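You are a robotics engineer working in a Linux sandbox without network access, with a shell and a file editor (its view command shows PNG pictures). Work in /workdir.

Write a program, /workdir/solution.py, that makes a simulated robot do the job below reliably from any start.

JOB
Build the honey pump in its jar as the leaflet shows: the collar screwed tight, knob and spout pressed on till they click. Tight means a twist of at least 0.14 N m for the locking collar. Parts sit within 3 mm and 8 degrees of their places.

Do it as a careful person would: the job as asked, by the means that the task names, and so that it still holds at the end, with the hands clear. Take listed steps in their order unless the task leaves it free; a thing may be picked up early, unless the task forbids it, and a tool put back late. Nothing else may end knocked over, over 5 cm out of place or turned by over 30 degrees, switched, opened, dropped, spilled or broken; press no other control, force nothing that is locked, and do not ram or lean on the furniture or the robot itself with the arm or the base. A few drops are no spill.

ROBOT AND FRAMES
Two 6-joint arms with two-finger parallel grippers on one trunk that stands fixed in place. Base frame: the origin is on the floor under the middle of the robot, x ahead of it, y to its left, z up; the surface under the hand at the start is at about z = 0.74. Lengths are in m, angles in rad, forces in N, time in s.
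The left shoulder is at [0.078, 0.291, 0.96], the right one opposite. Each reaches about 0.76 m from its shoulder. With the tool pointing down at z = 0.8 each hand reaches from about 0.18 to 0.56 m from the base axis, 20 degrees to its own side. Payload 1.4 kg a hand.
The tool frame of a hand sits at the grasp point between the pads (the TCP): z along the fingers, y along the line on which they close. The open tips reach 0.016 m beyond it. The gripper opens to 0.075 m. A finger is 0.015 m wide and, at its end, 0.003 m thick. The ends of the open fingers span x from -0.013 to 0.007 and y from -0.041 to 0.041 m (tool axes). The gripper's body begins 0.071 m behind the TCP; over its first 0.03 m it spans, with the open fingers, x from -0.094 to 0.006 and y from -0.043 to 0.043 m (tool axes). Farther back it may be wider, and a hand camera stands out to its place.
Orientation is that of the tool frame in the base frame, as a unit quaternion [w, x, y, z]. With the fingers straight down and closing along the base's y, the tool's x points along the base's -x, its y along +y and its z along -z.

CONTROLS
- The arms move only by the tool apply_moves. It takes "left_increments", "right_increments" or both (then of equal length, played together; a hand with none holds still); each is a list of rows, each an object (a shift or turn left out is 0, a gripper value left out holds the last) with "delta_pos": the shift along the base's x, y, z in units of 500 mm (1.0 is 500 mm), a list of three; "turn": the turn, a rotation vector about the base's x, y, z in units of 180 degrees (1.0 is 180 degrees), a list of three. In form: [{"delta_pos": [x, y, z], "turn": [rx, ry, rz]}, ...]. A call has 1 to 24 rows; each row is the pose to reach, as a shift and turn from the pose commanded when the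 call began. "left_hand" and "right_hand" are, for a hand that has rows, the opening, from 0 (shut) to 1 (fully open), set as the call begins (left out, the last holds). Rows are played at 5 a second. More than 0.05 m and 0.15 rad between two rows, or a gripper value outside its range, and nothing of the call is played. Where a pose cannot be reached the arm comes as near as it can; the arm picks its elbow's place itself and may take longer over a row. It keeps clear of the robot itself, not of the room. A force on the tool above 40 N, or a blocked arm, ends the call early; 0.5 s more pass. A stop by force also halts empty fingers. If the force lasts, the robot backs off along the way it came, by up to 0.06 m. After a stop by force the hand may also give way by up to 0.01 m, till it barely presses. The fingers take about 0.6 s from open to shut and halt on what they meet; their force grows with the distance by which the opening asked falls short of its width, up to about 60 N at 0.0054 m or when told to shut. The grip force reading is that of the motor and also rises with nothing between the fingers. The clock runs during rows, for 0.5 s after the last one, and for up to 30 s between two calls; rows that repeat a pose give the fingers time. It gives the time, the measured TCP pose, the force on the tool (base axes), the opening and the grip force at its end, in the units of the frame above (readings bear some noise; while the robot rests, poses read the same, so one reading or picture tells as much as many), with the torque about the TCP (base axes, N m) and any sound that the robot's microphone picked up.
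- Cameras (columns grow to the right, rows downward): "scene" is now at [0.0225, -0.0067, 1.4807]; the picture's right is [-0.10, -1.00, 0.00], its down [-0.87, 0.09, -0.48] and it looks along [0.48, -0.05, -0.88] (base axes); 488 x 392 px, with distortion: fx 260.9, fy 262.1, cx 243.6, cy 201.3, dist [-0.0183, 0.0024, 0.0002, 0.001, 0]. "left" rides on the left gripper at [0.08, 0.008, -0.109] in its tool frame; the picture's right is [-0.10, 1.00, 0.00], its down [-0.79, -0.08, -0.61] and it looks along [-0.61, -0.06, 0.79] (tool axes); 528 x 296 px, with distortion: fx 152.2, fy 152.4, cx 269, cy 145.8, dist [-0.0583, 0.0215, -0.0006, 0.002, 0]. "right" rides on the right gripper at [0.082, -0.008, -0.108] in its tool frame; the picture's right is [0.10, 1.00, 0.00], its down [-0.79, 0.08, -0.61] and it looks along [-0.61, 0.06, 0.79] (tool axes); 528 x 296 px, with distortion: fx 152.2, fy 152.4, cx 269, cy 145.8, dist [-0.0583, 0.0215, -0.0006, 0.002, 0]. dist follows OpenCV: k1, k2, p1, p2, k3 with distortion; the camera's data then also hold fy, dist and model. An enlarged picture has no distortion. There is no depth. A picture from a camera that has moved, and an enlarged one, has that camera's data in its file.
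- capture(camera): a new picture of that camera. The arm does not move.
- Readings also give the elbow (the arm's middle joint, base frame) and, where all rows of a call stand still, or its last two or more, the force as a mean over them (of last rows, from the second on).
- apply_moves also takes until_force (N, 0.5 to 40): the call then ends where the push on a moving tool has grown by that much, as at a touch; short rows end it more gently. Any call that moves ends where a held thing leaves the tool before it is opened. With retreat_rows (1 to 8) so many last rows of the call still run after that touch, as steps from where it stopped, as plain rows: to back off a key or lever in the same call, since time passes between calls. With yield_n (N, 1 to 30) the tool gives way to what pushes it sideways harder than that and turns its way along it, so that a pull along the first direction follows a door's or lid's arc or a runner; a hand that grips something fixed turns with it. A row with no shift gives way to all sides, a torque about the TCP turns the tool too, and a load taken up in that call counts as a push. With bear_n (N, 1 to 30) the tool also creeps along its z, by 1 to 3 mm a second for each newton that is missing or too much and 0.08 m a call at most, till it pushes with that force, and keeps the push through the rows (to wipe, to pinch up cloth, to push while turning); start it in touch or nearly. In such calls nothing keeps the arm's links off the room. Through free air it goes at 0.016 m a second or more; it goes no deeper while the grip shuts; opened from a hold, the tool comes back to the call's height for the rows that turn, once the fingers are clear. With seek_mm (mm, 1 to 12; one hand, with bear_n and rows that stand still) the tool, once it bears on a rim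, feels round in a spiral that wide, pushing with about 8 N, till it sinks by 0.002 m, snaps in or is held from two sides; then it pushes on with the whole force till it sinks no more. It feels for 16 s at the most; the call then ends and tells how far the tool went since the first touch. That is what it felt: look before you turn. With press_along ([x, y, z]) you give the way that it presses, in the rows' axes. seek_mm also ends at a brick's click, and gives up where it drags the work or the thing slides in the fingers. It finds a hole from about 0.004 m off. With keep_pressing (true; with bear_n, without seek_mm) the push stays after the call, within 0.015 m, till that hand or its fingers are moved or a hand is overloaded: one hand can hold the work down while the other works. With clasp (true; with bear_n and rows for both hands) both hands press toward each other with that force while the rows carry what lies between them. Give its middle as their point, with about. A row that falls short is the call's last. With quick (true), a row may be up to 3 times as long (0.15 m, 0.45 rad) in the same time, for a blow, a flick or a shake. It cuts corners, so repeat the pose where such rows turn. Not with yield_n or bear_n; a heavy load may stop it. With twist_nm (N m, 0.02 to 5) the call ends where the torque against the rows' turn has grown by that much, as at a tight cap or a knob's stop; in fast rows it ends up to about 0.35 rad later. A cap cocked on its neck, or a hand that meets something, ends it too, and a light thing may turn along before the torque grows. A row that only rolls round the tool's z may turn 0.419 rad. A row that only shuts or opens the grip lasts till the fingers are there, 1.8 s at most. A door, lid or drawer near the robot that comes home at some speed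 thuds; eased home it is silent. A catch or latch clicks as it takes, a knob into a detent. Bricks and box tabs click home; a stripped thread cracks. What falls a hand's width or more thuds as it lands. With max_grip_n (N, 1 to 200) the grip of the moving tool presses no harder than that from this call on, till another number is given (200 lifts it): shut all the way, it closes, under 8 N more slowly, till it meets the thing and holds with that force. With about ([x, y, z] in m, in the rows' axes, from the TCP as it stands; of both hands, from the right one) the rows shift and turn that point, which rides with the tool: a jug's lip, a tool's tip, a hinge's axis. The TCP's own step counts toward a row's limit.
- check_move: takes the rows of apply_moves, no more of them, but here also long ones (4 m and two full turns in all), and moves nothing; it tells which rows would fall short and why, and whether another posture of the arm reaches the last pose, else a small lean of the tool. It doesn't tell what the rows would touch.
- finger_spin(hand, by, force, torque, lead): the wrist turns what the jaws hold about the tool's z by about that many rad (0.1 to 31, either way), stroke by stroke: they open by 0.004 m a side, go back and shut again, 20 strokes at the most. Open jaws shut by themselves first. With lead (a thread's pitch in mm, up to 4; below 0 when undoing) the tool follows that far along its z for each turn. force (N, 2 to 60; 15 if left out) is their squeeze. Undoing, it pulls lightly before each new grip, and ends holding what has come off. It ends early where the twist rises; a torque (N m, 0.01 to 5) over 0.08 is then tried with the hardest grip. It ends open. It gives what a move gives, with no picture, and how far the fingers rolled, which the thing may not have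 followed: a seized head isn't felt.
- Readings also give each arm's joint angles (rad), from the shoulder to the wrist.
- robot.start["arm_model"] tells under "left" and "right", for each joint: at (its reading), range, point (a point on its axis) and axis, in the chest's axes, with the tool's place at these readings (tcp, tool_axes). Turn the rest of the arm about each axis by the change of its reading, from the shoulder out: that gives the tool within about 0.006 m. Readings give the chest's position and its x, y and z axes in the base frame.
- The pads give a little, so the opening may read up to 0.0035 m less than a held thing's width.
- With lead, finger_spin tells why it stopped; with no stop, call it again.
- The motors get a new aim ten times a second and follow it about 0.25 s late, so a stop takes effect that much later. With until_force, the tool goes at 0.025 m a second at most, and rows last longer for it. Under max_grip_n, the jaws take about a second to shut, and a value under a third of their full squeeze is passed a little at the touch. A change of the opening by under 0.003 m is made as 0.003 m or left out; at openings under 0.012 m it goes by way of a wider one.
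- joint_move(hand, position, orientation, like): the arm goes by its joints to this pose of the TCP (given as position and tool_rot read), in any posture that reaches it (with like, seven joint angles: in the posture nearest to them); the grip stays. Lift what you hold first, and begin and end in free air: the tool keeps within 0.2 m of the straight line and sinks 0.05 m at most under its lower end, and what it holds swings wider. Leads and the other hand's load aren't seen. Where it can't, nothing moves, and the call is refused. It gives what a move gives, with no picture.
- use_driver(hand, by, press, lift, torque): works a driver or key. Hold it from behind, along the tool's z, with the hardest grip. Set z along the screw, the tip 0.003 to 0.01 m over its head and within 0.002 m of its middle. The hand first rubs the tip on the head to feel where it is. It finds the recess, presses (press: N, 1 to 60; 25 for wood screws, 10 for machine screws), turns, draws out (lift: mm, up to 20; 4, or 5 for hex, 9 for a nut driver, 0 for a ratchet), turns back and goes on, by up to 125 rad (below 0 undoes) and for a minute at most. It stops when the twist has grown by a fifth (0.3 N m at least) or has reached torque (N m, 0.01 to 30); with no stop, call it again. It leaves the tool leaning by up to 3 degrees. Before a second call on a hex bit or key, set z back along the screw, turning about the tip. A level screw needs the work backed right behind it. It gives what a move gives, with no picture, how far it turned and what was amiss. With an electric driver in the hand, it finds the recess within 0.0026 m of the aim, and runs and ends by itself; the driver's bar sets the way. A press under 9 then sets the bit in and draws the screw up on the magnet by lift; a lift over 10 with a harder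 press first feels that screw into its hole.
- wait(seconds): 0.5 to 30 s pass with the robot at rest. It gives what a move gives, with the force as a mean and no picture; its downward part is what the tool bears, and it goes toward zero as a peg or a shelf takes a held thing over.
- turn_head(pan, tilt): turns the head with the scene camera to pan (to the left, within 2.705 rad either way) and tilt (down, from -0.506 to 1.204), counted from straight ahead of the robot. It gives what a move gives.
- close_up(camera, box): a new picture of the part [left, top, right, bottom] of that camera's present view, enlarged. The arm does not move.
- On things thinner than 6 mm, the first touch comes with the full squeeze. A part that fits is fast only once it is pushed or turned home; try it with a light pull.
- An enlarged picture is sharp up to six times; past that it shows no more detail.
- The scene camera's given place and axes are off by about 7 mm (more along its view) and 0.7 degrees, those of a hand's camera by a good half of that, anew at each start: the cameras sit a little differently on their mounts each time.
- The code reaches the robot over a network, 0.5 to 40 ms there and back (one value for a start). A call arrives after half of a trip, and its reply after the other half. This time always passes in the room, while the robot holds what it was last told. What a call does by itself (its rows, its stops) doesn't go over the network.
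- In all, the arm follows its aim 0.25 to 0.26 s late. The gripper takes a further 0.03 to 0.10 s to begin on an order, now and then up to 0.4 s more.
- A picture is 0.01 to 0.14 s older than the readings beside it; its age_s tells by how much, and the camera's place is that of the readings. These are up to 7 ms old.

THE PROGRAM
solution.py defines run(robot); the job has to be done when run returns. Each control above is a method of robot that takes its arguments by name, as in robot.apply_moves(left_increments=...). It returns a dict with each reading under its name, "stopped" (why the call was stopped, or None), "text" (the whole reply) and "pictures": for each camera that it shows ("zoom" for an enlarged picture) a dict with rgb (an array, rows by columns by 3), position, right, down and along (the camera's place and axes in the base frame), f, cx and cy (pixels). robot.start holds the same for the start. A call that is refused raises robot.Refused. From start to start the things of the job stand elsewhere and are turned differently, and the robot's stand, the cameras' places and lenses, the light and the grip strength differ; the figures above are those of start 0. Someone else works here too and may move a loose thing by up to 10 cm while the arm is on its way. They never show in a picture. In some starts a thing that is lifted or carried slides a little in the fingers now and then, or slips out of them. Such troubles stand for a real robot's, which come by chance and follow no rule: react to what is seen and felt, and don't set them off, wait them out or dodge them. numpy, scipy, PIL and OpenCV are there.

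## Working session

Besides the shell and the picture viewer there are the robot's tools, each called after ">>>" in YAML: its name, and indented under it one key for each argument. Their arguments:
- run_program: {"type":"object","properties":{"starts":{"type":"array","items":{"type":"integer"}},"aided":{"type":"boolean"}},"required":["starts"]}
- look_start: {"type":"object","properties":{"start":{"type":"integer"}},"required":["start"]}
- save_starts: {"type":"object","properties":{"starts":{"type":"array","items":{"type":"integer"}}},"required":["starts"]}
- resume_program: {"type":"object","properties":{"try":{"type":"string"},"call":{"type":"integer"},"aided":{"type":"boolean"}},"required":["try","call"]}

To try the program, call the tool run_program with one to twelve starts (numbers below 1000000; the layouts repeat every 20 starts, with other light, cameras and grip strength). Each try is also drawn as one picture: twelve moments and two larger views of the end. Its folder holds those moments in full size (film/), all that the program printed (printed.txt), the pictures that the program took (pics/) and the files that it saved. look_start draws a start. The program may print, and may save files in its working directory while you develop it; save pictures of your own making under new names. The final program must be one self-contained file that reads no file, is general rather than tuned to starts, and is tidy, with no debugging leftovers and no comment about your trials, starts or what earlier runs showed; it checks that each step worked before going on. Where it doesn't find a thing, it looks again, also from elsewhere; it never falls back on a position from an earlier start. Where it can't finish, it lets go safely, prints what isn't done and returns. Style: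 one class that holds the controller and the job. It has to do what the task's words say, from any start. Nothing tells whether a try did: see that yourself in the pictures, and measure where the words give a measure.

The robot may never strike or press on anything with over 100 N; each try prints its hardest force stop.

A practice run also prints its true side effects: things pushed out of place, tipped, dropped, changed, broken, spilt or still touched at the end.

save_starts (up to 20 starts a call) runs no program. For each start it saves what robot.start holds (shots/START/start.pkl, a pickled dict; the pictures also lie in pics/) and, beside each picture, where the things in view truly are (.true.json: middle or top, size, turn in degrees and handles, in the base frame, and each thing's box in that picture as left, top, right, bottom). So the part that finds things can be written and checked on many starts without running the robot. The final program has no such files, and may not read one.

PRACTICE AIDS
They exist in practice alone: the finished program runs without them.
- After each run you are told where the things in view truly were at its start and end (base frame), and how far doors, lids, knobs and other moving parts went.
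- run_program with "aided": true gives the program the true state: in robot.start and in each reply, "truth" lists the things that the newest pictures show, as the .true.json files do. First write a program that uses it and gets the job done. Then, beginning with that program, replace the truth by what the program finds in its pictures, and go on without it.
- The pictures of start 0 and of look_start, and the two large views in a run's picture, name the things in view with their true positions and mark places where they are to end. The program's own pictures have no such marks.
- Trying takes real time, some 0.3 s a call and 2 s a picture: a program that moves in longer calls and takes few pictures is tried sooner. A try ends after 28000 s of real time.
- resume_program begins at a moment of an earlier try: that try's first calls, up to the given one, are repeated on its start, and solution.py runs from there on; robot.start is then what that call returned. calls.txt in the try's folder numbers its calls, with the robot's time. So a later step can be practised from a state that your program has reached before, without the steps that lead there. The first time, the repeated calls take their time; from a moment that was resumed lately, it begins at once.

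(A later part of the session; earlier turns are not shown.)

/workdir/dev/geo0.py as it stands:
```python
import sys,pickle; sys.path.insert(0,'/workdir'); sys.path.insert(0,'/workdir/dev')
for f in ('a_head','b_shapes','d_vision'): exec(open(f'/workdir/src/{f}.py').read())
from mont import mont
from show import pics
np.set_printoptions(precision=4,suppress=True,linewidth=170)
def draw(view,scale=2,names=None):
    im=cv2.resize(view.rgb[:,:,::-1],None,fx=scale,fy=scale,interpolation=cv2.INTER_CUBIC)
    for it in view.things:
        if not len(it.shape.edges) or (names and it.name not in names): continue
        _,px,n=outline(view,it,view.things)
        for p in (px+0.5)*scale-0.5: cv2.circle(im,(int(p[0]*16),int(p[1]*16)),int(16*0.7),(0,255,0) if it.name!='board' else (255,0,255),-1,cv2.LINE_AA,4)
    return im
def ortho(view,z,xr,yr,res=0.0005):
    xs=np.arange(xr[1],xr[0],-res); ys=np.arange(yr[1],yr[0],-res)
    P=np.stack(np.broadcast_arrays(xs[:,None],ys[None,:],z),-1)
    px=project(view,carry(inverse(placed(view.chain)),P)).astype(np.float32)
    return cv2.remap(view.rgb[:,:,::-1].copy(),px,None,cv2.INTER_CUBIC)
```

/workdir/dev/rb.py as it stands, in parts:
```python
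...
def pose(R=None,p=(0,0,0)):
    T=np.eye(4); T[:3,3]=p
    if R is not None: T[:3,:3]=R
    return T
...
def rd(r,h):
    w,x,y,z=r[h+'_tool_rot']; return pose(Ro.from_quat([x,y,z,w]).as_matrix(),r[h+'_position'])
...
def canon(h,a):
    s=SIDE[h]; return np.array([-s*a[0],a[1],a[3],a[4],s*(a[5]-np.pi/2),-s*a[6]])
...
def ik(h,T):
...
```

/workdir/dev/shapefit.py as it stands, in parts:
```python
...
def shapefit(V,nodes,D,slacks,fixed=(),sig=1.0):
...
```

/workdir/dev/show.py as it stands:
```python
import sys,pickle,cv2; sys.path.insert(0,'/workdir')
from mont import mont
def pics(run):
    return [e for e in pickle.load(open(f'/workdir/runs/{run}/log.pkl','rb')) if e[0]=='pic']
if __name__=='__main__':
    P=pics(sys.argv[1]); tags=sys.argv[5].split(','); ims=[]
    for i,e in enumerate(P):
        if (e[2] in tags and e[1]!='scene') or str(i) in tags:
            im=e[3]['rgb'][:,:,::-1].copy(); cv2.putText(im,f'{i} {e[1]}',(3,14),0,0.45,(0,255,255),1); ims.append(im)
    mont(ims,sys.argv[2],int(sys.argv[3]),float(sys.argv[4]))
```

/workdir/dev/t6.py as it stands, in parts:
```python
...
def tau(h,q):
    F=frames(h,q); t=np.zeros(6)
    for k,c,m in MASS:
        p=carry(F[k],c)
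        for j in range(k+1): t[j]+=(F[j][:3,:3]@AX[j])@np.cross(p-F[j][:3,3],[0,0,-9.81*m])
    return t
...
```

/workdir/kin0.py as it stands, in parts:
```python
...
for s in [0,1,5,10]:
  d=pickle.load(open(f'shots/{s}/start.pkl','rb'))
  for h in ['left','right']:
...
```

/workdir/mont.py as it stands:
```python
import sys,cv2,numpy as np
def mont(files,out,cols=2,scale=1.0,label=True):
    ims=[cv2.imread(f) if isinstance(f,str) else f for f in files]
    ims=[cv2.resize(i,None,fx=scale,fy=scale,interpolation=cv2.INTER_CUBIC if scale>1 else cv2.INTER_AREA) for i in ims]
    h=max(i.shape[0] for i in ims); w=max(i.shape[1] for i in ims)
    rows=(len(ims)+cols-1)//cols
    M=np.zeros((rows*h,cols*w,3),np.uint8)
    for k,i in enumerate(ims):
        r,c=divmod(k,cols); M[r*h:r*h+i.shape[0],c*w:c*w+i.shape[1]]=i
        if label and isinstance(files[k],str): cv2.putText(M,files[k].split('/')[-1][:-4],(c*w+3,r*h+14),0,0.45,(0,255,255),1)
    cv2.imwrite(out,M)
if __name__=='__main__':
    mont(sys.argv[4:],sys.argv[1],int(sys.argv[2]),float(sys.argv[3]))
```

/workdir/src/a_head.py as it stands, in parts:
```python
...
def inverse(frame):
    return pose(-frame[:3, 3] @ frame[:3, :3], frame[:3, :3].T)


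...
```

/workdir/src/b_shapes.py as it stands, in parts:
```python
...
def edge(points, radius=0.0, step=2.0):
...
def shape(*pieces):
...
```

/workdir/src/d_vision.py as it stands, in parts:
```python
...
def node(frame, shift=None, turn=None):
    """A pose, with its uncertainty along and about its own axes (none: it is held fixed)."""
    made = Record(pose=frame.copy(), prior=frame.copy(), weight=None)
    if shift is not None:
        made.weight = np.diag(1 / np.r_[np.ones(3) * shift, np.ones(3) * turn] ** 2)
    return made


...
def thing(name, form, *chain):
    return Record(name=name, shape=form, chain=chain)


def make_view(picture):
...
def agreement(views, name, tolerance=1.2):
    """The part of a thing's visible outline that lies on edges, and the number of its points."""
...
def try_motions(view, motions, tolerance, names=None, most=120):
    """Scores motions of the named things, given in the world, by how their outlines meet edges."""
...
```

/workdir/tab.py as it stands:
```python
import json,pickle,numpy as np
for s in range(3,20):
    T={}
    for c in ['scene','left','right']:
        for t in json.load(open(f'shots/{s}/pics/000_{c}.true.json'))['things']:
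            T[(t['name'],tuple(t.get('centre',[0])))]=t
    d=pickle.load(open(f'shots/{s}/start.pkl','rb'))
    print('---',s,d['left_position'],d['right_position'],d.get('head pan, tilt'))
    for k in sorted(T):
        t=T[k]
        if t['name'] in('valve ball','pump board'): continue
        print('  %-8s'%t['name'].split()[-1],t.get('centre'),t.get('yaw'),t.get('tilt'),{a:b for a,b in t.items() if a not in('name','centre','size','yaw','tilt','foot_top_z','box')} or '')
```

View /tmp/a.png

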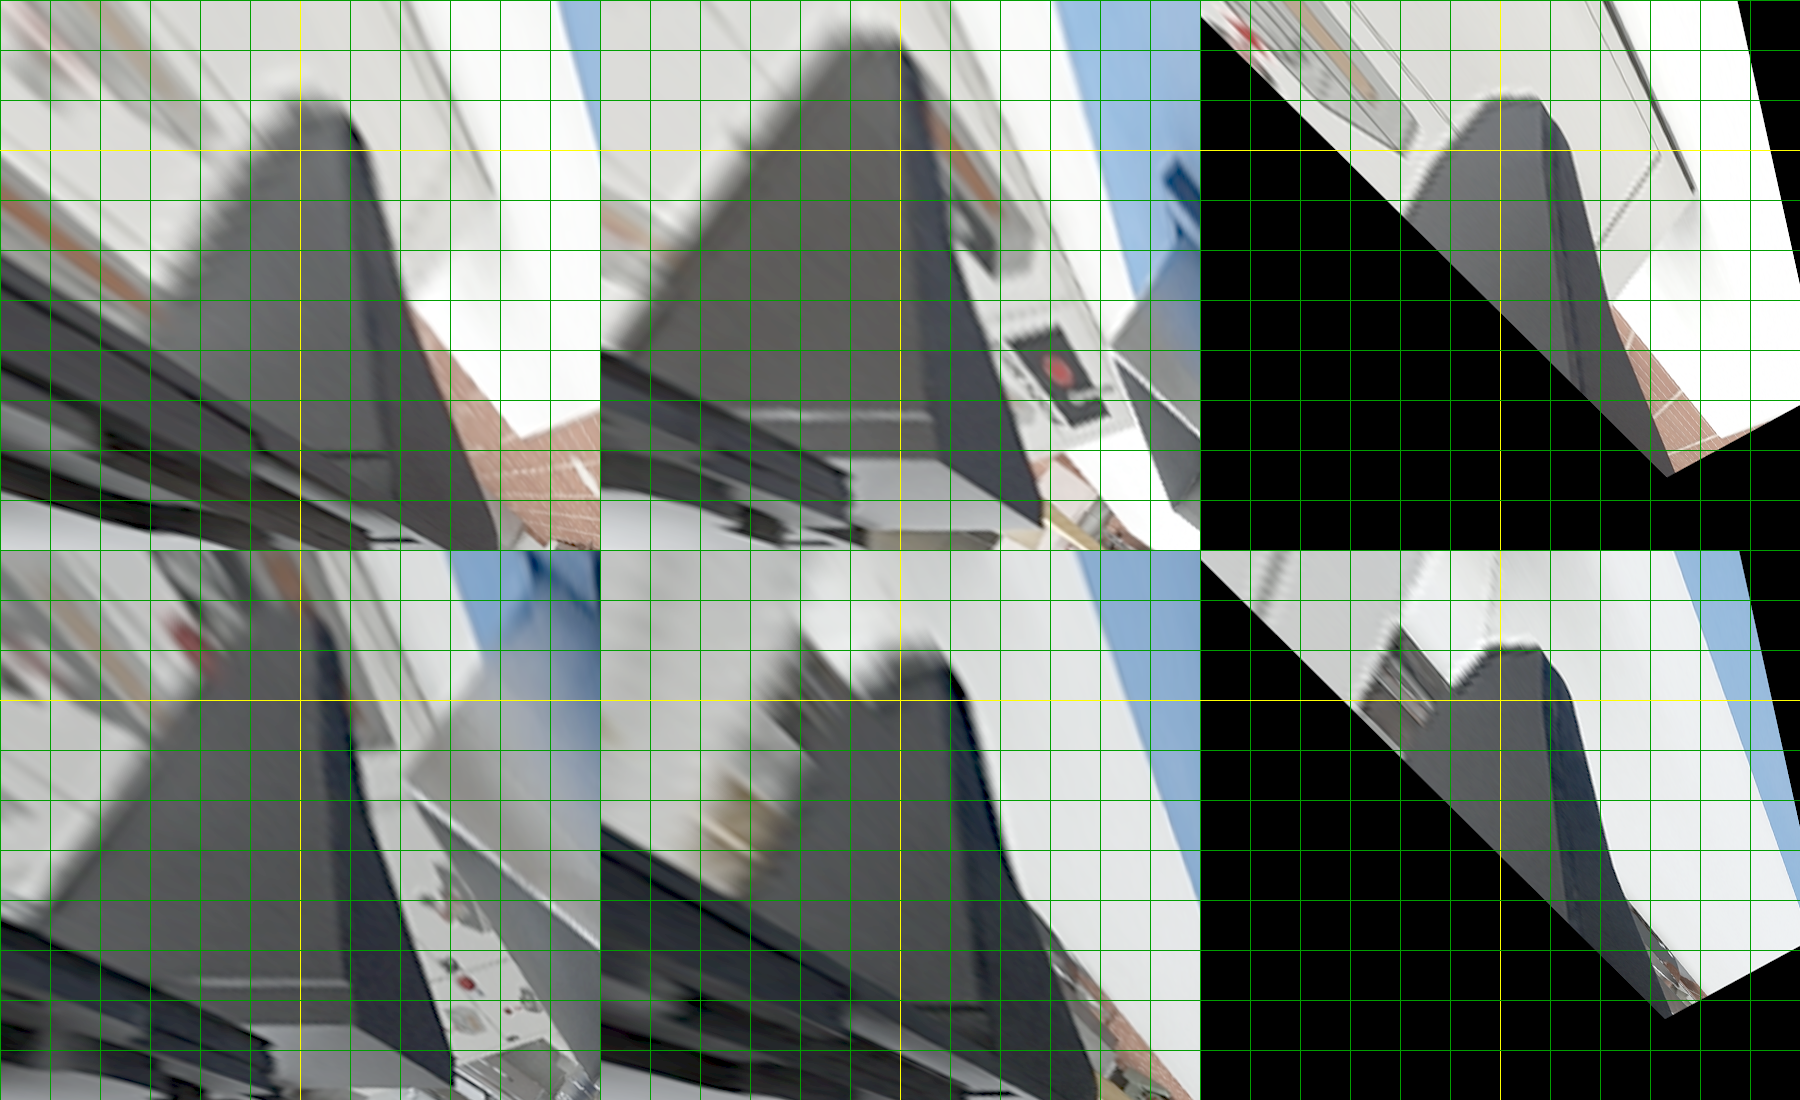

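```bash
cd /workdir && cat dev/shapefit.py dev/t3.py; python3 - <<'E'
import pickle
s=pickle.load(open('shots/3/start.pkl','rb'))
print(s.keys()); print(s['pictures']['left'].keys()); print(s['text'][:1500])
E
cat shots/3/pics/*scene.true.json | head -c 1500
```

```text
import scipy.sparse as sp, scipy.sparse.linalg as spl
def outline_i(view,item):
    camera, frame = placed(view.chain), placed(item.chain)
    eye=carry(inverse(frame), camera[:3, 3])
    p0, tangents = contour(item.shape, eye)
    points, tangents = carry(frame, p0), tangents @ frame[:3, :3].T @ camera[:3, :3]
    local = carry(inverse(camera), points); pixels = project(view, local)
    along = tangents[:, :2] - local[:, :2] * tangents[:, 2:] / np.maximum(local[:, 2:], 1e-4)
    keep = np.flatnonzero((local[:, 2] > 0.02) & (pixels > 3).all(1) & (pixels < view.size - 4).all(1) & (np.linalg.norm(along, axis=1) > 0.25))
    keep = keep[~hidden(camera[:3, 3], points[keep], view.things)]
    return points[keep], pixels[keep], unit(along[keep, ::-1] * (1, -1)),keep,eye,p0
def shapefit(V,nodes,D,slacks,fixed=(),sig=1.0):
    keys=[(n,k) for n in D for k in D[n] if (n,k) not in fixed and n not in fixed]; col={k:6*len(nodes)+i for i,k in enumerate(keys)}
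    free={id(l):k for k,l in enumerate(nodes)}; n=6*len(nodes)+len(keys)
    for slack in slacks:
        base={m:make(m,**D[m]) for m in D}; pert={}
        for m,k in keys:
            for eps in(.002,-.002):
                s=make(m,**{**D[m],k:D[m][k]+eps})
                if len(s.edges)==len(base[m].edges): pert[m,k]=(s,eps); break
        rows=[]
        for v in V:
            for it in v.things:
                if it.name in base: it.shape=base[it.name]
            camera=placed(v.chain)
            for it in v.things:
                if not len(it.shape.edges): continue
                pts,px,nr,keep,eye,p0=outline_i(v,it)
                if len(pts)<4: continue
                local=carry(inverse(camera),pts); sc=nr*v.focal/local[:,2:]; pull=np.c_[sc,-(sc*local[:,:2]).sum(1)/local[:,2]]@camera[:3,:3].T
                J=np.zeros((len(pts),n))
                for chain,sign in((it.chain,1),(v.chain,-1)):
                    for k,l in enumerate(chain):
                        if id(l) in free:
                            F=placed(chain[:k+1]); way=sign*pull@F[:3,:3]; c=6*free[id(l)]; J[:,c:c+6]+=np.c_[way,np.cross(carry(inverse(F),pts),way)]
                R=placed(it.chain)[:3,:3]
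                for (m,k),(s,eps) in pert.items():
                    if m==it.name: J[:,col[m,k]]=(((contour(s,eye)[0]-p0)[keep]@R.T)*pull).sum(1)/eps
                spread=np.clip(slack*v.focal[0]/local[:,2],.8,14); pl,wo=edge_marks(v,px,nr,int(2*spread.max())+3)
                res=v.focal[0]/np.median(local[:,2])/1000
                rows.append((sp.csr_matrix(J),pl,wo,spread,np.full(len(pts),min(1,res/2 if it.name not in('board',) else 1))))
        J=sp.vstack([r[0] for r in rows]).tocsr(); pl,wo,spread,share=[np.concatenate([r[i] for r in rows]) for i in(1,2,3,4)]
        prior=np.zeros((n,n)); home=np.zeros(n)
        for k,l in enumerate(nodes): prior[6*k:6*k+6,6*k:6*k+6]=l.weight; home[6*k:6*k+6]=twist(l.pose,l.prior)
        for k in keys: prior[col[k],col[k]]=1/sig**2
        step=np.zeros(n)
        for nar in(1,1,.8,.8,.6,.6,.5,.5):
            w=np.maximum(spread*nar,.8); b=wo*np.exp(-.5*((pl-(J@step)[:,None])/w[:,None])**2); tot=b.sum(1); W=share*tot/(tot+.15)/(1.5*w)**2
            I=prior+(J.T@sp.diags(W)@J).toarray(); aim=(b*pl).sum(1)/(tot+1e-9); step=np.linalg.solve(I,prior@home+J.T@(W*aim))
        for k,l in enumerate(nodes): l.pose=twisted(l.pose,step[6*k:6*k+6])
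        for m,k in keys: D[m][k]+=step[col[m,k]]
        print('slack',slack,'inl',(tot/(tot+.15)).mean().round(4),flush=True)
    for v in V:
        for it in v.things:
            if it.name in D: it.shape=base[it.name]
    for m in D: print(m,{k:round(float(x),2) for k,x in D[m].items()})
exec(open('/workdir/dev/geo0.py').read()); exec(open('/workdir/dev/models0.py').read()); exec(open('/workdir/dev/shapefit.py').read())
V,shots,N,S,things=pickle.load(open('/tmp/t2.pkl','rb'))
Rk=rot([0,-41*DEG,0]); N['knob']=node(pose(np.array([.385,-.04,.761])-Rk@[0,0,.012],Rk),.003,5*DEG)
z=np.array([np.cos(19*DEG)*np.sin(105*DEG),np.sin(19*DEG)*np.sin(105*DEG),np.cos(105*DEG)]); x=unit(np.cross(z,Z))
Rs=np.c_[x,np.cross(z,x),z]; N['spout']=node(pose(np.array([.392,-.21,.766])-Rs@[-.037,0,.013],Rs),.003,5*DEG)
new=[thing(k,make(k,**D[k]),N[k]) for k in('knob','spout')]
for v in V: v.things+=new
N['spring'].weight[5,5]=1
best=[]
sv=[v for v in V if v.tag=='spring']
P0=N['spring'].pose.copy()
for s in shots: fit(s.views,[s.H],(.002,.001,.0005,0),names=('board','jar','lid','ball'))
for n in(7,7.5,8,8.5,9,9.5,10):
  sh=make('spring',**{**D['spring'],'n':n})
  for it in sv[0].things:
    if it.name=='spring': it.shape=sh
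  for a in range(0,360,45):
    N['spring'].pose=N['spring'].prior=P0@spin([0,0,a*DEG]); fit(sv,[N['spring']],(.0007,0)); best.append((agreement(sv,'spring')[0],n,a,N['spring'].pose))
best.sort(key=lambda b:-b[0]); print([b[:3] for b in best[:6]]); N['spring'].pose=N['spring'].prior=best[0][3]; D['spring']['n']=best[0][1]
for k in('knob','spout'): fit([v for v in V if v.tag==k],[N[k]],(.004,.003,.002,.001))
nodes=[S]+[s.H for s in shots]+[N[k] for k in N if k!='board']
shapefit(V,nodes,D,(.002,.0015,.001,.001,.0006,.0004,0,0))
pickle.dump((V,shots,N,S,D),open('/tmp/t3.pkl','wb'))
mont([draw(V[i]) for i in(17,29,95,93,35,43)],'/tmp/a.png',2,.9)
dict_keys(['stopped', 'text', 'time_s', 'left_position', 'left_tool_rot', 'left_wrist_force', 'left_ft_torque', 'left_width', 'left_grasp_force', 'left_joint angles', 'left_elbow', 'right_position', 'right_tool_rot', 'right_wrist_force', 'right_ft_torque', 'right_width', 'right_grasp_force', 'right_joint angles', 'right_elbow', 'chest position', 'chest axes', 'head pan, tilt', 'pictures', 'arm_model'])
dict_keys(['position', 'right', 'down', 'along', 'f', 'cx', 'cy', 'fy', 'dist', 'model', 'age_s', 'rgb'])
time_s: 0.0
left_position: [0.2766, 0.4443, 0.9962]
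left_tool_rot: [-0.004, -0.001, 1.0, -0.002]
left_wrist_force: [-0.4, -0.5, 0.3]
left_ft_torque: [-0.01, -0.03, 0.02]
left_width: 0.075
left_grasp_force: 0.0
left_joint angles: [-0.504, 0.106, 0.0, 1.649, 1.393, 1.571, -0.504]
left_elbow: [0.102, 0.3231, 1.2231]
right_position: [0.2856, -0.1719, 0.9963]
right_tool_rot: [0.001, 0.0, 1.0, 0.006]
right_wrist_force: [-0.9, -0.3, -0.1]
right_ft_torque: [-0.02, -0.01, -0.04]
right_width: 0.075
right_grasp_force: 0.1
right_joint angles: [0.438, 0.096, 0.0, 1.662, 1.379, 1.56, 0.438]
right_elbow: [0.1012, -0.2809, 1.2229]
chest position: [-0.0001, 0.0001, 0.9599]
chest axes: [[1.0, -0.0002, 0.0], [0.0002, 1.0, 0.0], [0.0, 0.0, 1.0]]
head pan, tilt: [-0.311, 1.07]
{"time_s": 0.0, "things": [{"name": "pump body", "centre": [0.421, 0.097, 0.81], "size": [0.082, 0.038, 0.112], "yaw": -10.0, "tilt": 0, "foot_top_z": [0.754, 0.866], "box": [159, 189, 180, 224]}, {"name": "valve ball", "centre": [0.29, 0.12, 0.768], "size": [0.016, 0.016, 0.016], "yaw": -90.0, "tilt": 0, "foot_top_z": [0.76, 0.776], "box": [171, 247, 176, 252]}, {"name": "valve ball", "centre": [0.29, 0.03, 0.768], "size": [0.016, 0.016, 0.016], "yaw": -90.0, "tilt": 0, "foot_top_z": [0.76, 0.776]}, {"name": "pump spring", "centre": [0.538, 0.128, 0.767], "size": [0.022, 0.021, 0.055], "yaw": -32.0, "tilt": 0, "foot_top_z": [0.74, 0.795], "box": [154, 180, 164, 192]}, {"name": "pump plunger", "centre": [0.451, 0.179, 0.796], "size": [0.023, 0.023, 0.085], "yaw": -64.0, "tilt": 0, "foot_top_z": [0.754, 0.839], "box": [139, 200, 153, 216]}, {"name": "jar lid", "centre": [0.492, -0.3, 0.768], "size": [0.15, 0.096, 0.028], "yaw": 6.0, "tilt": 0, "foot_top_z": [0.754, 0.782], "box": [264, 173, 295, 189]}, {"name": "portion ring", "centre": [0.336, -0.082, 0.759], "size": [0.024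, 0.023, 0.011], "yaw": -25.0, "tilt": 0, "foot_top_z": [0.754, 0.765], "box": [228, 217, 234, 224]}, {"name": "locking collar", "centre": [0.228, -0.26, 0.761], "size": [0.043, 0.043, 0.026], "yaw": -5.0, "tilt": 24, "foot_top_z": [0.739, 0.782], "box": [285, 227, 300, 240]}, {"name": "pump knob", "centre": [0.367, -0.341, 0.766], "size": [0.038, 0.038, 0.024], "yaw": 110.0, "tilt": 0, "foot_top_z": [0.754
```

```bash
cd /workdir && cat > dev/t8.py <<'E'
exec(open('/workdir/dev/geo0.py').read()); exec(open('/workdir/dev/shapefit.py').read())
import rb,glob,os
def make(name,**p):
    p=Record(**p); s=1 if name=='fa' else -1
    X1=lambda z:p.xa+(p.xc-p.xa)*(16-z)/72
    outer=[(X1(z),t,z) for z,t in((16,p.t0),(11,p.t1),(-14,p.t2),(-26,p.t3),(-40,p.t4),(-56,p.t5))]
    L=[outer,[(p.xa,0,16),(p.xb,0,16),(p.xe,0,8),(p.xd,0,-35)],[(p.xa,0,16),(p.xa,p.t0,16)],[(X1(12),0,12),(X1(-54),0,-54)]]
    E=[edge(np.array([a,b])*(1,s,1),0,1.2) for l in L for a,b in zip(l,l[1:])]
    return shape(*E)
D0=dict(xa=4.,xb=-4.,xe=-11.,xd=-45.,xc=11.,t0=1.5,t1=3.,t2=6.,t3=9.,t4=14.,t5=20.)
D=dict(fa=dict(D0),fb=dict(D0))
P=pics('011_start1'); V=[]; Ms={}
def add(pic,r,h,key):
    v=make_view(pic)
    if key not in Ms: Ms[key]=node(inverse(rb.rd(r,h))@v.told,.003,.3*DEG)
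    v.chain=(Ms[key],); w=r[h+'_width']/2
    v.things=[thing(n,make(n,**D[n]),node(pose([0,s*w,0]))) for n,s in(('fa',1),('fb',-1))]; v.key=key; V.append(v); return v
for i in (4,5,6,7,9,11,14,15,16,17,19,21): add(P[i][3],P[i][4],P[i][1],(1,P[i][1]))
n0=len(V)
for s in range(2,42):
    r=pickle.load(open(f'shots/{s}/start.pkl','rb'))
    for h in('left','right'): add(r['pictures'][h],r,h,(s,h))
G=np.array([pose(np.array(a)*MM) for a in itertools.product(*[np.arange(-9,9.1,1)]*3)])
for key,M in Ms.items():
    vs=[v for v in V if v.key==key]
    sc=sum(try_motions(v,G,2.0) for v in vs); M.pose=inverse(G[np.argmax(sc)])@M.pose
    fit(vs,[M],(.002,.001))
shapefit(V,list(Ms.values()),D,(.002,.0015,.001,.001,.0006,.0004,0,0,0,0),sig=2)
d=np.array([M.pose[:3,3]-M.prior[:3,3] for M in Ms.values()])*1000
print(d[0::2].mean(0),d[1::2].mean(0),d.std(0),np.median(d,0)); print(d[:10].round(1))
print(np.round([agreement([v],'fa')[0] for v in V],2))
mont([draw(V[i],1.7) for i in(0,1,3,7,14,15)],'/tmp/a.png',2,1)
E
time python3 dev/t8.py
```

```text
slack 0.002 inl 0.7516
slack 0.0015 inl 0.7444
slack 0.001 inl 0.7444
slack 0.001 inl 0.7452
slack 0.0006 inl 0.7404
slack 0.0004 inl 0.7368
slack 0 inl 0.7357
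slack 0 inl 0.7357
slack 0 inl 0.7356
slack 0 inl 0.7357
fa {'xa': 5.4, 'xb': -3.54, 'xe': -12.65, 'xd': -40.38, 'xc': 12.35, 't0': 2.95, 't1': 3.57, 't2': 6.43, 't3': 9.97, 't4': 14.48, 't5': 19.07}
fb {'xa': 5.4, 'xb': -2.44, 'xe': -12.11, 'xd': -40.26, 'xc': 12.34, 't0': 3.13, 't1': 3.63, 't2': 6.35, 't3': 10.03, 't4': 14.39, 't5': 18.97}
[-0.6043 -1.0321  2.5137] [ 0.6038  0.7838 -0.6745] [3.0039 1.8741 3.733 ] [-0.0497 -0.1119  0.9651]
[[ 3.  -3.2 -3.3]
 [ 1.3  2.5 -0.7]
 [-2.7 -1.2  4.7]
 [ 3.5  1.3 -2.8]
 [-3.  -2.5  4.8]
 [-2.7  4.1  2.4]
 [ 0.6 -1.3  6.1]
 [ 5.   0.8 -2.7]
 [-0.3  0.8  3.4]
 [ 2.   0.6 -0.9]]
[0.88 0.86 0.85 0.79 0.56 0.65 0.87 0.8  0.85 0.83 0.6  0.51 0.96 0.85 0.96 0.83 0.94 0.85 0.92 0.87 0.91 0.79 0.92 0.79 0.91 0.94 0.89 0.93 0.94 0.94 0.9  0.84 0.96
 0.74 0.96 0.85 0.93 0.92 0.92 0.8  0.93 0.77 0.93 0.95 0.88 0.88 0.93 0.8  0.88 0.81 0.95 0.87 0.95 0.93 0.93 0.89 0.94 0.84 0.84 0.85 0.92 0.76 0.89 0.77 0.9  0.95
 0.95 0.93 0.93 0.81 0.89 0.85 0.93 0.83 0.94 0.82 0.92 0.87 0.93 0.91 0.87 0.84 0.9  0.88 0.95 0.92 0.92 0.86 0.9  0.8  0.96 0.84]
real	0m18.889s
user	0m18.381s
sys	0m0.888s
```

View /tmp/a.png

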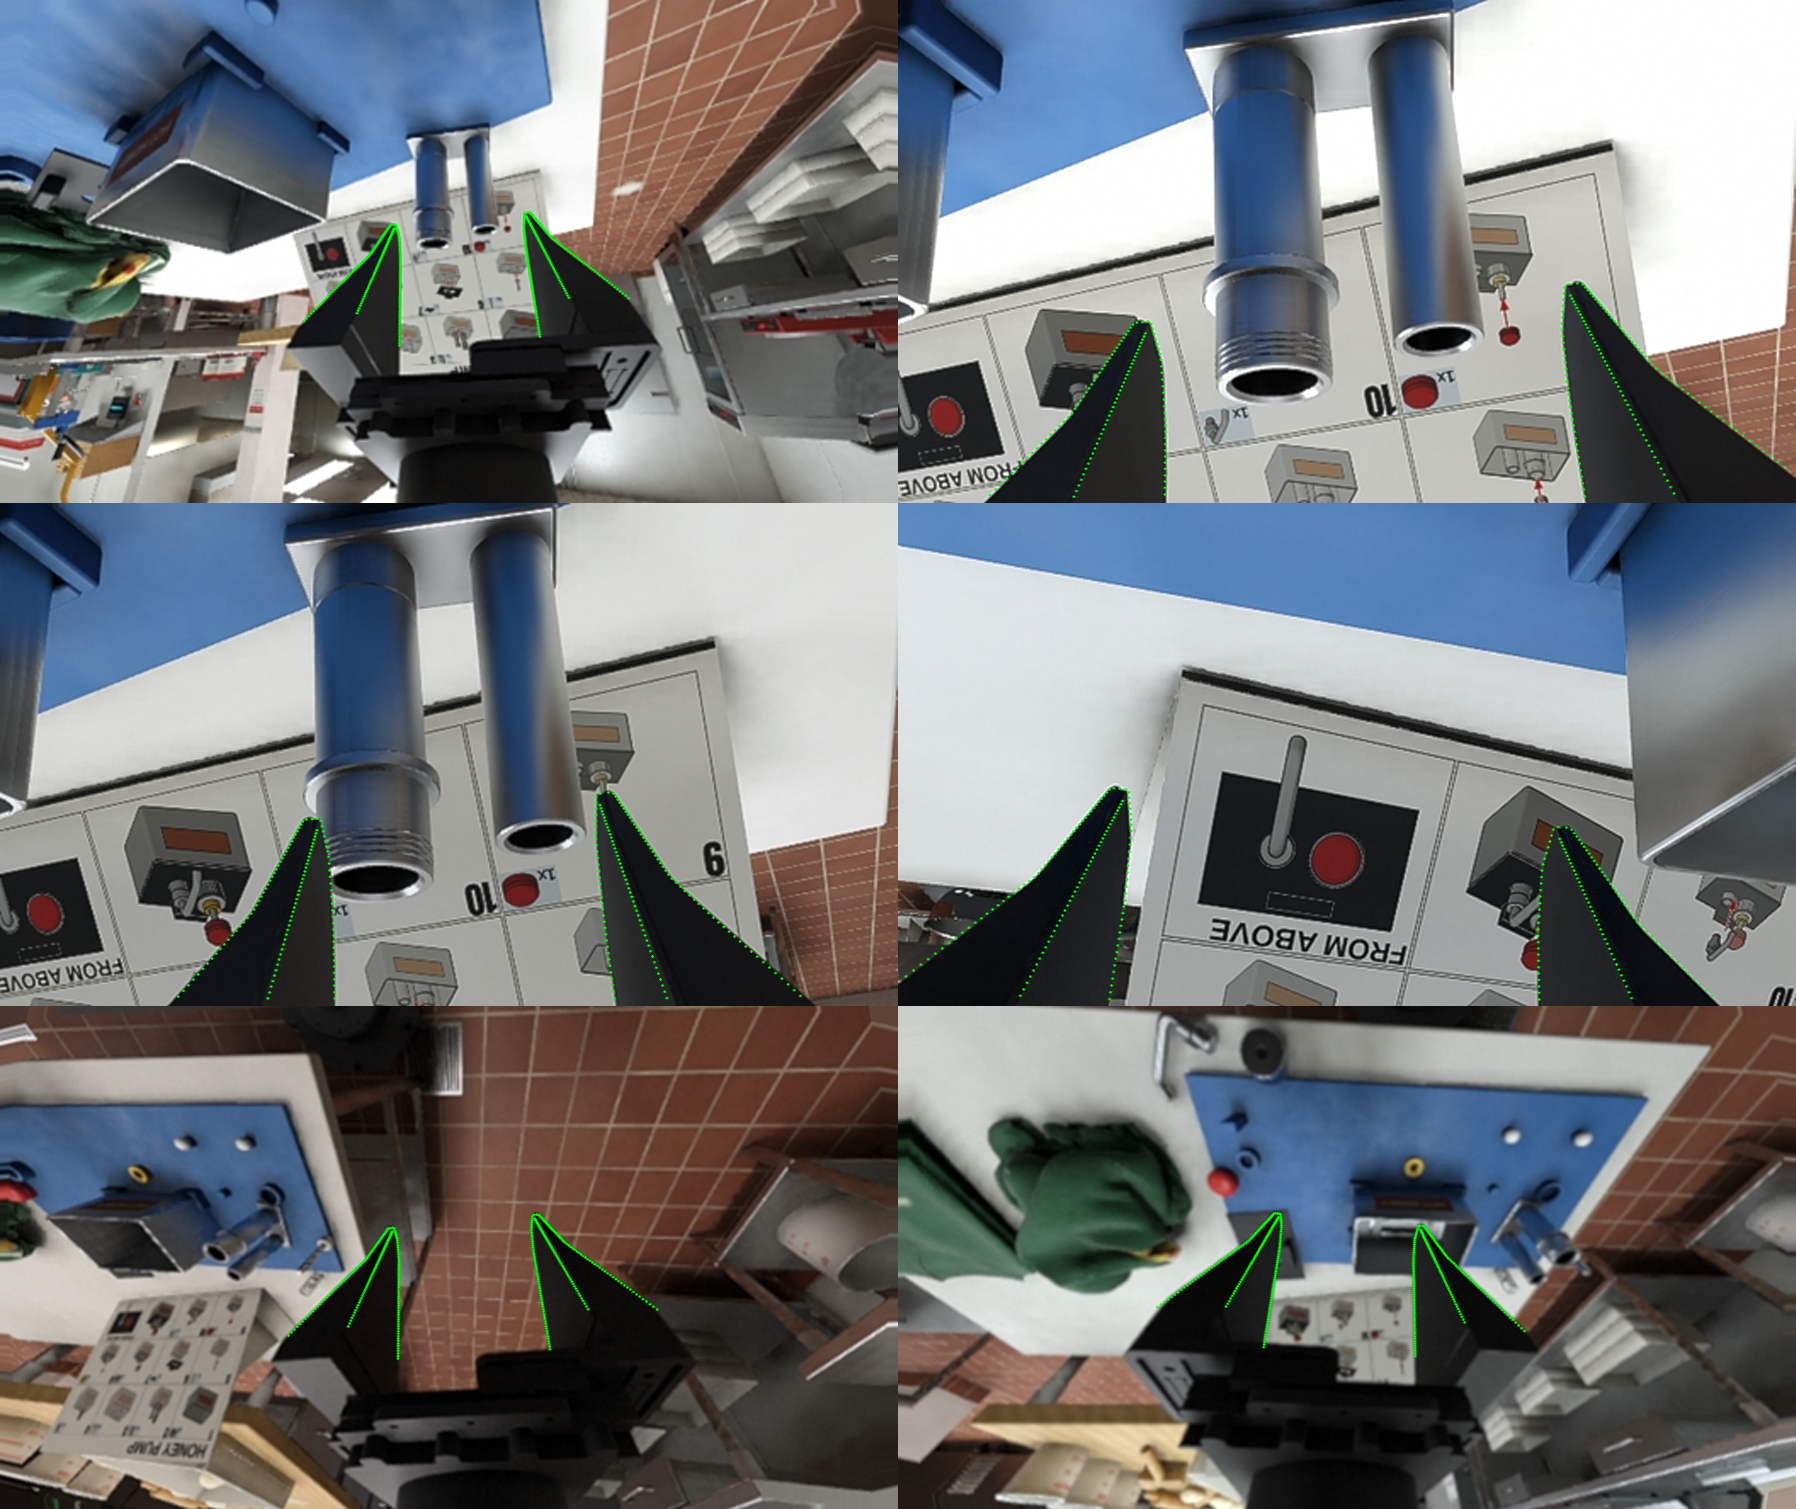

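```bash
cd /workdir
cat > /tmp/v.py <<'E'
__name__='x'
exec(open('/workdir/dev/t6.py').read())
for run in('010_start1','011_start1','009_start1'):
  try: L=pickle.load(open(f'/workdir/runs/{run}/log.pkl','rb'))
  except Exception as e: continue
  for h in('left','right'):
    prev=rb.canon(h,L[0][1][h+'_joint angles']); print(run,h)
    for e in L[1:]:
        if e[0]=='go' and h in e[1]:
            qc=rb.ik(h,e[1][h]); q=rb.canon(h,e[2][h+'_joint angles'])
            if np.abs(q-prev).max()>.03: print((q-prev).round(2),((qc-q)*1000).round().astype(int),tau(h,q)[1:].round(1),e[2][h+'_wrist_force'])
            prev=q
E
python3 /tmp/v.py; python3 tab.py | head -70
```

```text
010_start1 left
[ 0.16  0.05 -0.16  0.1  -0.01  0.16] [  7  13 -19  18 -10   9] [ 6.1  5.   0.1 -0.   0. ] [-1.1, -0.5, -0.7]
[-1.3   0.78 -0.69 -0.54  0.28  0.63] [ -3  13  -2 -18   6   9] [12.1  5.7  0.8 -0.1 -0. ] [-0.6, 1.0, -0.6]
[ 0.25  0.    0.14 -0.45 -0.28 -1.31] [  5 -16   9  -8  -9 -12] [12.5  6.1  1.1 -0.   0. ] [-1.9, -0.2, -0.4]
[-0.   -0.73  1.32 -0.94 -0.   -0.01] [  7 -22  18 -16  -5  -2] [ 6.9  5.4  1.4 -0.  -0. ] [1.4, -1.0, -1.2]
[-0.18  0.5  -1.09  1.66  0.18  1.25] [-6  7 -2  4  5  4] [10.3  5.1  0.1 -0.1  0. ] [-3.7, 2.6, -0.6]
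[ 0.3  -0.13  0.21 -0.37 -0.18 -1.24] [  4 -21   9 -11  -7 -14] [ 9.8  5.5  0.6 -0.  -0. ] [1.1, -1.0, -0.9]
[ 0.14 -0.01  0.04  0.09 -0.48  1.11] [  4 -16   6  12  -8  11] [ 9.5  5.3  0.4  0.2 -0. ] [0.6, -1.2, 0.3]
[-0.27 -0.    0.    0.02  0.95 -2.25] [ -6 -14   3  -5  11 -11] [ 9.5  5.3  0.4 -0.2 -0. ] [1.7, -0.9, 0.1]
[ 0.13 -0.55  0.85 -0.87 -0.46  1.12] [  7 -14   6 -11 -12   9] [ 5.6  5.6  1.1 -0.   0. ] [0.8, 0.3, -0.2]
[-0.57  0.87 -1.45  1.29  0.17  1.29] [ -5  16 -15  19   7   6] [11.3  5.1  0.2 -0.1 -0. ] [-0.9, 0.2, 0.9]
[ 0.27 -0.14  0.29 -0.42 -0.18 -1.28] [  4 -24  16 -16  -9  -3] [10.9  5.5  0.6 -0.  -0. ] [2.4, -0.6, 0.6]
[ 0.14 -0.03  0.05  0.1  -0.48  1.13] [  5 -21   3  13  -8  10] [10.5  5.3  0.4  0.3  0. ] [0.4, 0.3, 0.2]
[-0.28 -0.    0.    0.02  0.95 -2.26] [ -4 -17   3  -3   5  -8] [10.5  5.3  0.4 -0.3  0. ] [2.1, -1.7, -1.1]
[ 0.14 -0.55  0.96 -0.98 -0.47  1.13] [  4 -16  10 -12 -10   5] [ 6.7  5.6  1.1 -0.  -0. ] [0.6, -1.0, -0.7]
[-0.56  0.64 -1.14  1.22  0.18  1.28] [ -6  15 -15  14   5   3] [10.8  5.1  0.2 -0.1  0. ] [-1.2, 2.8, 0.0]
[ 0.28 -0.19  0.33 -0.42 -0.18 -1.26] [  4 -20   7 -11  -9  -9] [10.   5.5  0.6 -0.  -0. ] [0.5, -0.2, 0.1]
[ 0.18 -0.01  0.01  0.12 -0.49  1.16] [  5  16 -17  17 -10   6] [ 9.8  5.3  0.4  0.3 -0. ] [-1.5, 1.1, 0.4]
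[-0.34  0.01 -0.02  0.02  0.96 -2.33] [-5  2  4 -2  6 -8] [ 9.9  5.3  0.4 -0.3 -0. ] [-1.3, 0.3, -0.6]
[ 0.16 -0.6   0.99 -0.96 -0.47  1.16] [  7 -13   3  -5 -10   9] [ 5.5  5.5  1.1 -0.   0. ] [1.2, -1.2, -0.4]
[-0.1   0.82 -1.3   0.76  0.29  1.32] [ -4  20 -19  19   8  11] [11.6  5.7  0.8 -0.1 -0. ] [-0.6, 1.9, -0.2]
[ 0.26 -0.03  0.19 -0.44 -0.29 -1.31] [  3 -23   8  -8 -10  -9] [11.8  6.   1.1 -0.   0. ] [2.5, -0.7, 0.2]
[ 1.35 -0.62  0.28  1.1  -0.    0.69] [ 12 -14  12   8  -5   9] [ 6.3  5.   0.1 -0.  -0. ] [1.0, 0.0, 0.4]
010_start1 right
[-1.21 -0.05 -0.01  0.08 -0.01 -1.2 ] [ -4 -12  -3  13   2  -9] [6.2 5.  0.1 0.  0. ] [0.4, 0.8, -0.3]
[ 0.86  0.63 -0.48 -0.28  0.18  2.55] [  2  21 -21  -1   9   2] [11.   5.2  0.3 -0.1  0. ] [-1.4, -1.1, -0.1]
[ 0.12  0.29 -0.6   0.07 -0.04 -1.45] [  3  -6  27 -15 -10  -4] [12.5  5.3  0.6 -0.1  0. ] [-0.7, -0.3, -0.4]
[ 0.23 -0.44  0.83 -0.34 -0.58  1.15] [  2 -21  10 -11  -9   7] [10.3  5.5  0.5  0.2 -0. ] [2.1, 1.2, 0.6]
[-0.19 -0.01  0.01 -0.01  0.88 -3.11] [ -5 -11  -4   1   9  -4] [10.3  5.5  0.6 -0.2 -0. ] [-0.8, 0.1, 0.1]
[ 0.09 -0.18  0.48 -0.74 -0.43  1.55] [  4 -17   7  -8 -12   3] [ 9.3  5.8  1.1 -0.   0. ] [2.2, 0.7, -0.1]
[-0.7   0.43 -0.89  1.19  0.17  1.28] [ -4  18 -18  13   9   7] [11.3  5.1  0.2 -0.1 -0. ] [-1.9, 1.3, -0.3]
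[ 0.27 -0.19  0.35 -0.44 -0.17 -1.27] [  5 -16   0  -4 -12  -9] [10.6  5.5  0.6 -0.  -0. ] [-0.3, 0.5, -0.3]
[ 0.16  0.    0.01  0.11 -0.49  1.14] [  4  -3  -3  13 -10   7] [10.5  5.3  0.4  0.3 -0. ] [3.2, 0.3, 0.4]
[-0.3  -0.    0.    0.01  0.95 -2.29] [-6 -2 -6  1 13 -9] [10.4  5.3  0.4 -0.2  0. ] [-0.5, -0.1, -1.0]
[ 0.14 -0.59  0.99 -0.97 -0.45  1.14] [  8 -18  15 -17 -18   7] [ 6.3  5.6  1.1 -0.   0. ] [1.4, -1.1, -0.5]
[-0.31  0.63 -1.11  1.27  0.12  0.78] [-2 13 -9  8  6  6] [10.4  5.   0.  -0.1 -0. ] [-2.3, 1.6, 0.2]
[ 0.26 -0.42  0.67 -0.61 -0.13 -0.76] [  5 -11   4  -8 -12  -9] [ 7.8  5.4  0.6 -0.  -0. ] [0.2, -0.4, -0.1]
[ 0.2   0.01  0.    0.13 -0.49  1.18] [  5   9  -7  12 -11   9] [ 7.6  5.2  0.4  0.3 -0. ] [-1.0, -0.1, 0.0]
[-0.39  0.   -0.    0.01  0.97 -2.38] [-3  8 -5  5 10 -5] [ 7.6  5.2  0.4 -0.3  0. ] [-0.1, 1.5, -0.4]
[ 0.19 -0.62  0.79 -0.76 -0.47  1.19] [  7  -6   8  -9 -12   7] [ 3.2  5.7  1.2 -0.   0. ] [0.2, 0.1, 0.7]
[ 0.06  0.95 -1.29  1.19 -0.    0.  ] [  5  20 -21  15  -9   2] [ 9.8  4.9 -0.  -0.   0. ] [-2.0, -0.7, -0.4]
[ 0.   -0.66  0.84 -0.6  -0.    0.  ] [  3 -12   9 -10  -5   0] [ 5.2  5.4  0.6 -0.  -0. ] [1.2, -1.3, 0.8]
[ 0.31  0.07 -0.04  0.18 -0.51  1.32] [ 5  8 -7  6 -8  5] [ 5.5  5.   0.3  0.3 -0. ] [0.1, -0.4, -0.5]
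[-0.61  0.   -0.    0.    1.   -2.64] [-7  4 -5  5 12 -5] [ 5.5  5.   0.3 -0.3  0. ] [0.5, 0.3, -0.8]
[ 0.58  0.7  -1.    0.5  -0.49  1.31] [  3  23 -28  17  -9   7] [10.5  4.9 -0.  -0.   0. ] [-3.0, -1.6, 0.0]
[ 0.   -0.62  0.9  -0.69 -0.    0.  ] [  0 -18  15 -13  -4   3] [ 6.4  5.4  0.6 -0.  -0. ] [0.0, 0.2, -0.3]
[ 0.24 -0.   -0.01  0.18 -0.49  1.25] [  8   8  -9  11 -15  10] [6.2 5.1 0.3 0.3 0. ] [-0.7, -0.5, -0.5]
[-0.48  0.   -0.    0.01  0.97 -2.49] [ -7   6  -7   4  15 -13] [ 6.2  5.1  0.3 -0.3 -0. ] [-1.2, 0.6, -0.2]
[ 0.4   0.74 -1.09  0.54 -0.33  2.02] [  6  -1  12  -1 -10  12] [11.2  5.   0.  -0.1  0. ] [-1.7, -0.3, -0.2]
[ 0.25 -0.49  0.78 -0.65 -0.14 -0.77] [  8 -19  14 -11 -14  -7] [ 8.4  5.4  0.6 -0.  -0. ] [-0.1, 0.4, 1.0]
[ 0.2   0.01  0.    0.13 -0.5   1.19] [  5  12  -7   9 -11   6] [8.3 5.2 0.4 0.3 0. ] [-1.0, -0.1, -0.6]
[-0.39  0.    0.    0.01  0.97 -2.39] [-4  8 -9  4  9 -5] [ 8.3  5.2  0.4 -0.3  0. ] [-1.5, -0.2, 0.3]
[-1.18 -0.22 -0.14  0.57 -0.47  0.48] [ -4 -15 -12   9 -11   9] [ 6.3  4.9  0.1 -0.  -0. ] [1.2, -1.0, 0.0]
011_start1 left
[ 0.16  0.05 -0.16  0.1  -0.01  0.16] [  9  11 -16  16 -10  11] [ 6.1  5.   0.1 -0.  -0. ] [-1.0, -0.5, -0.7]
[-1.03  0.71 -0.52 -0.77 -0.02 -0.68] [ -4   9   3 -23   2  -9] [12.   5.9  0.9  0.  -0. ] [-3.3, 0.9, -0.1]
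[ 1.03 -0.69  0.51  0.79  0.01  0.69] [  5 -12   5  11  -3   2] [ 6.2  5.   0.1 -0.   0. ] [0.4, -0.3, -0.2]
[-1.38  0.23  0.76 -2.21  0.22  0.77] [ 0  9  3 -5 -1 10] [ 8.   4.9  1.5 -0.   0. ] [0.9, 0.0, -0.4]
[ 0.25 -0.    0.04 -0.03 -0.23 -3.04] [  2 -16  10  -2  -5  -8] [ 7.9  4.8  1.5  0.  -0. ] [1.2, -0.3, -0.5]
[-0.12 -0.12 -0.14  0.27  0.1   1.52] [ -3 -16 -12  12   3   4] [ 7.8  5.6  1.5 -0.  -0. ] [0.5, -0.6, -0.1]
[ 0.19  0.03 -0.28  0.6  -0.82  0.57] [  4  15 -20  22  -4  10] [ 8.2  5.8  1.1  0.2 -0. ] [-0.6, -0.2, 0.6]
[-0.01  0.56 -0.94  0.7   0.72 -0.53] [ -4  16 -14  14   7 -10] [12.   5.8  0.9 -0.  -0. ] [-3.0, 0.8, -1.3]
[ 0.01  0.17  0.05 -0.22  0.    0.  ] [  5  18   8 -17   0   2] [12.7  5.7  0.9 -0.   0. ] [-0.1, 0.1, 0.2]
[-0.01 -0.21 -0.08  0.38  0.    0.  ] [ -4 -21 -12  13   7 -10] [12.1  5.8  0.8 -0.   0. ] [-0.3, 0.2, -0.8]
011_start1 right
[-1.21 -0.05 -0.01  0.08 -0.02 -1.21] [ -5 -17  -3   9   3  -5] [ 6.3  4.9  0.1  0.  -0. ] [0.9, 0.0, 0.3]
[ 0.84  0.57 -0.16 -1.03  0.02  0.67] [  3  21 -20  -2   4   5] [11.2  5.8  1.  -0.   0. ] [-1.1, -0.5, 0.5]
[-0.84 -0.58  0.15  1.03 -0.01 -0.68] [ -5 -12   7  11  -5  -5] [ 6.2  5.   0.1 -0.  -0. ] [1.8, -0.6, 0.4]
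[ 0.84 -0.01  0.73 -1.74  0.82  0.28] [  8 -12  12 -10   6   8] [ 6.7  5.5  1.2 -0.2  0. ] [0.4, -0.3, 0.4]
[-0.83 -0.   -0.71  1.75 -0.82 -0.28] [-11   0 -14   6  -9 -12] [ 6.1  4.9  0.1 -0.  -0. ] [-0.9, 0.4, -1.1]
--- 3 [0.2766, 0.4443, 0.9962] [0.2856, -0.1719, 0.9963] [-0.311, 1.07]
  t-shirt  [0.4, -0.505, 0.784] None None {'corners': [[0.483, -0.602, 0.742], [0.492, -0.442, 0.786], [0.299, -0.44, 0.746], [0.312, -0.614, 0.749]], 'top_z': 0.882, 'own_corners': [[0.304, -0.523, 0.742], [0.415, -0.489, 0.741], [0.306, -0.603, 0.749], [0.324, -0.443, 0.741]], 'lies_open': 0.12, 'neck': [0.506, -0.535, 0.746]}
  jar      [0.415, -0.085, 0.799] -90.0 0 
  lid      [0.492, -0.3, 0.768] 6.0 0 
  collar   [0.228, -0.26, 0.761] -5.0 24 
  ring     [0.336, -0.082, 0.759] -25.0 0 
  body     [0.421, 0.097, 0.81] -10.0 0 
  knob     [0.367, -0.341, 0.766] 110.0 0 
  plunger  [0.451, 0.179, 0.796] -64.0 0 
  spout    [0.238, -0.356, 0.752] -119.0 105 
  spring   [0.538, 0.128, 0.767] -32.0 0 
--- 4 [0.2651, 0.0744, 0.9968] [0.3279, -0.2211, 0.9969] [-0.257, 1.005]
  t-shirt  [0.5, -0.555, 0.784] None None {'corners': [[0.583, -0.652, 0.742], [0.592, -0.492, 0.786], [0.399, -0.49, 0.746], [0.412, -0.664, 0.749]], 'top_z': 0.882, 'own_corners': [[0.404, -0.573, 0.742], [0.515, -0.539, 0.741], [0.406, -0.653, 0.749], [0.424, -0.493, 0.741]], 'lies_open': 0.12, 'neck': [0.606, -0.585, 0.746]}
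  jar      [0.515, -0.135, 0.799] -90.0 0 
  lid      [0.55, -0.31, 0.768] -90.0 0 
  collar   [0.641, -0.246, 0.761] 117.0 25 
  ring     [0.325, -0.159, 0.745] 28.0 0 
  body     [0.695, 0.123, 0.759] 128.0 90 
  knob     [0.371, -0.097, 0.766] 16.0 0 
  plunger  [0.55, -0.032, 0.796] -107.0 0 
  spout    [0.438, -0.345, 0.766] 122.0 105 
  spring   [0.427, 0.047, 0.781] -79.0 0 
--- 5 [0.2259, 0.5015, 0.9957] [0.2663, -0.0548, 0.9969] [-0.208, 0.96]
  jar      [0.565, 0.065, 0.799] -90.0 0 
  lid      [0.6, -0.11, 0.768] -90.0 0 
  collar   [0.386, -0.206, 0.76] -30.0 23 
  ring     [0.47, -0.222, 0.745] -41.0 0 
  body     [0.618, 0.223, 0.81] 170.0 0 
  knob     [0.407, 0.131, 0.766] -49.0 0 
  plunger  [0.467, 0.233, 0.796] -36.0 0 
  spout    [0.475, -0.106, 0.766] -57.0 105 
--- 6 [0.2634, 0.4591, 1.0237] [0.2993, -0.1463, 0.9965] [-0.428, 1.138]
  jar      [0.515, -0.085, 0.799] -90.0 0 
  lid      [0.562, -0.31, 0.768] 48.0 0 
  ring     [0.423, -0.215, 0.759] 116.0 0 
  body     [0.613, 0.1, 0.81] 26.0 0 
  knob     [0.376, -0.022, 0.766] 75.0 0 
  plunger  [0.538, 0.154, 0.796] 150.0 0 
  spout    [0.341, -0.245, 0.76] -176.0 113 
  spring   [0.425, 0.157, 0.781] 116.0 0 
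--- 7 [0.3118, 0.1167, 0.9967] [0.305, -0.1428, 1.0012] [-0.028, 1.058]
  t-shirt  [0.45, -0.455, 0.784] None None {'corners': [[0.533, -0.552, 0.742], [0.542, -0.392, 0.786], [0.349, -0.39, 0.746], [0.362, -0.564, 0.749]], 'top_z': 0.882, 'own_corners': [[0.354, -0.473, 0.742], [0.465, -0.439, 0.741], [0.356, -0.553, 0.749], [0.374, -0.393, 0.741]], 'lies_open': 0.12, 'neck': [0.556, -0.485, 0.746]}
  jar      [0.465, -0.035, 0.799] -90.0 0 
  lid      [0.538, -0.269, 0.768] 153.0 0 
  collar   [0.284, -0.111, 0.762] -45.0 32 
  ring     [0.313, -0.179, 0.759] -174.0 0 
  body     [0.549, 0.233, 0.81] 109.0 0 
  knob     [0.574, -0.073, 0.766] -167.0 0 
  plunger  [0.593, 0.062, 0.782] -167.0 0 
  spout    [0.291, -0.027, 0.757] 171.0 74 
  spring   [0.387, 0.071, 0.781] -114.0 0 
--- 8 [0.2573, 0.0774, 1.0207] [0.2975, -0.1507, 0.9959] [-0.321, 1.033]
  jar      [0.465, -0.135, 0.799] -90.0 0 
  lid      [0.539, -0.349, 0.768] -137.0 0 
  collar   [0.262, -0.302, 0.762] 84.0 90 
  body     [0.477, 0.077, 0.81] 14.0 0 
  plunger  [0.409, 0.154, 0.782] 155.0 0 
  spout    [0.317, -0.387, 0.761] -50.0 91 
  spring   [0.314, 0.025, 0.781] -135.0 0 
--- 9 [0.2708, 0.0512, 0.9973] [0.3247, -0.2272, 0.9961] [-0.38, 1.004]
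  jar      [0.515, -0.185, 0.799] -90.0 0 
  lid      [0.564, -0.38, 0.768] 127.0 0 
  collar   [0.356, -0.33, 0.767] -176.0 0 
  ring     [0.425, -0.136, 0.759] -97.0 0 
  body     [0.41, 0.084, 0.81] 174.0 0 
  knob     [0.645, -0.233, 0.752] 101.0 0 
  plunger  [0.431, -0.006, 0.796] 148.0 0 
  spout    [0.346, -0.449, 0.754] -147.0 112 
  spring   [0.62, -0.08, 0.781] -118.0 0 
--- 10 [0.2907, 0.4219, 0.9927] [0.2292, -0.4983, 0.9941] [-0.307, 1.045]Exception ignored on flushing sys.stdout:
BrokenPipeError: [Errno 32] Broken pipe
```

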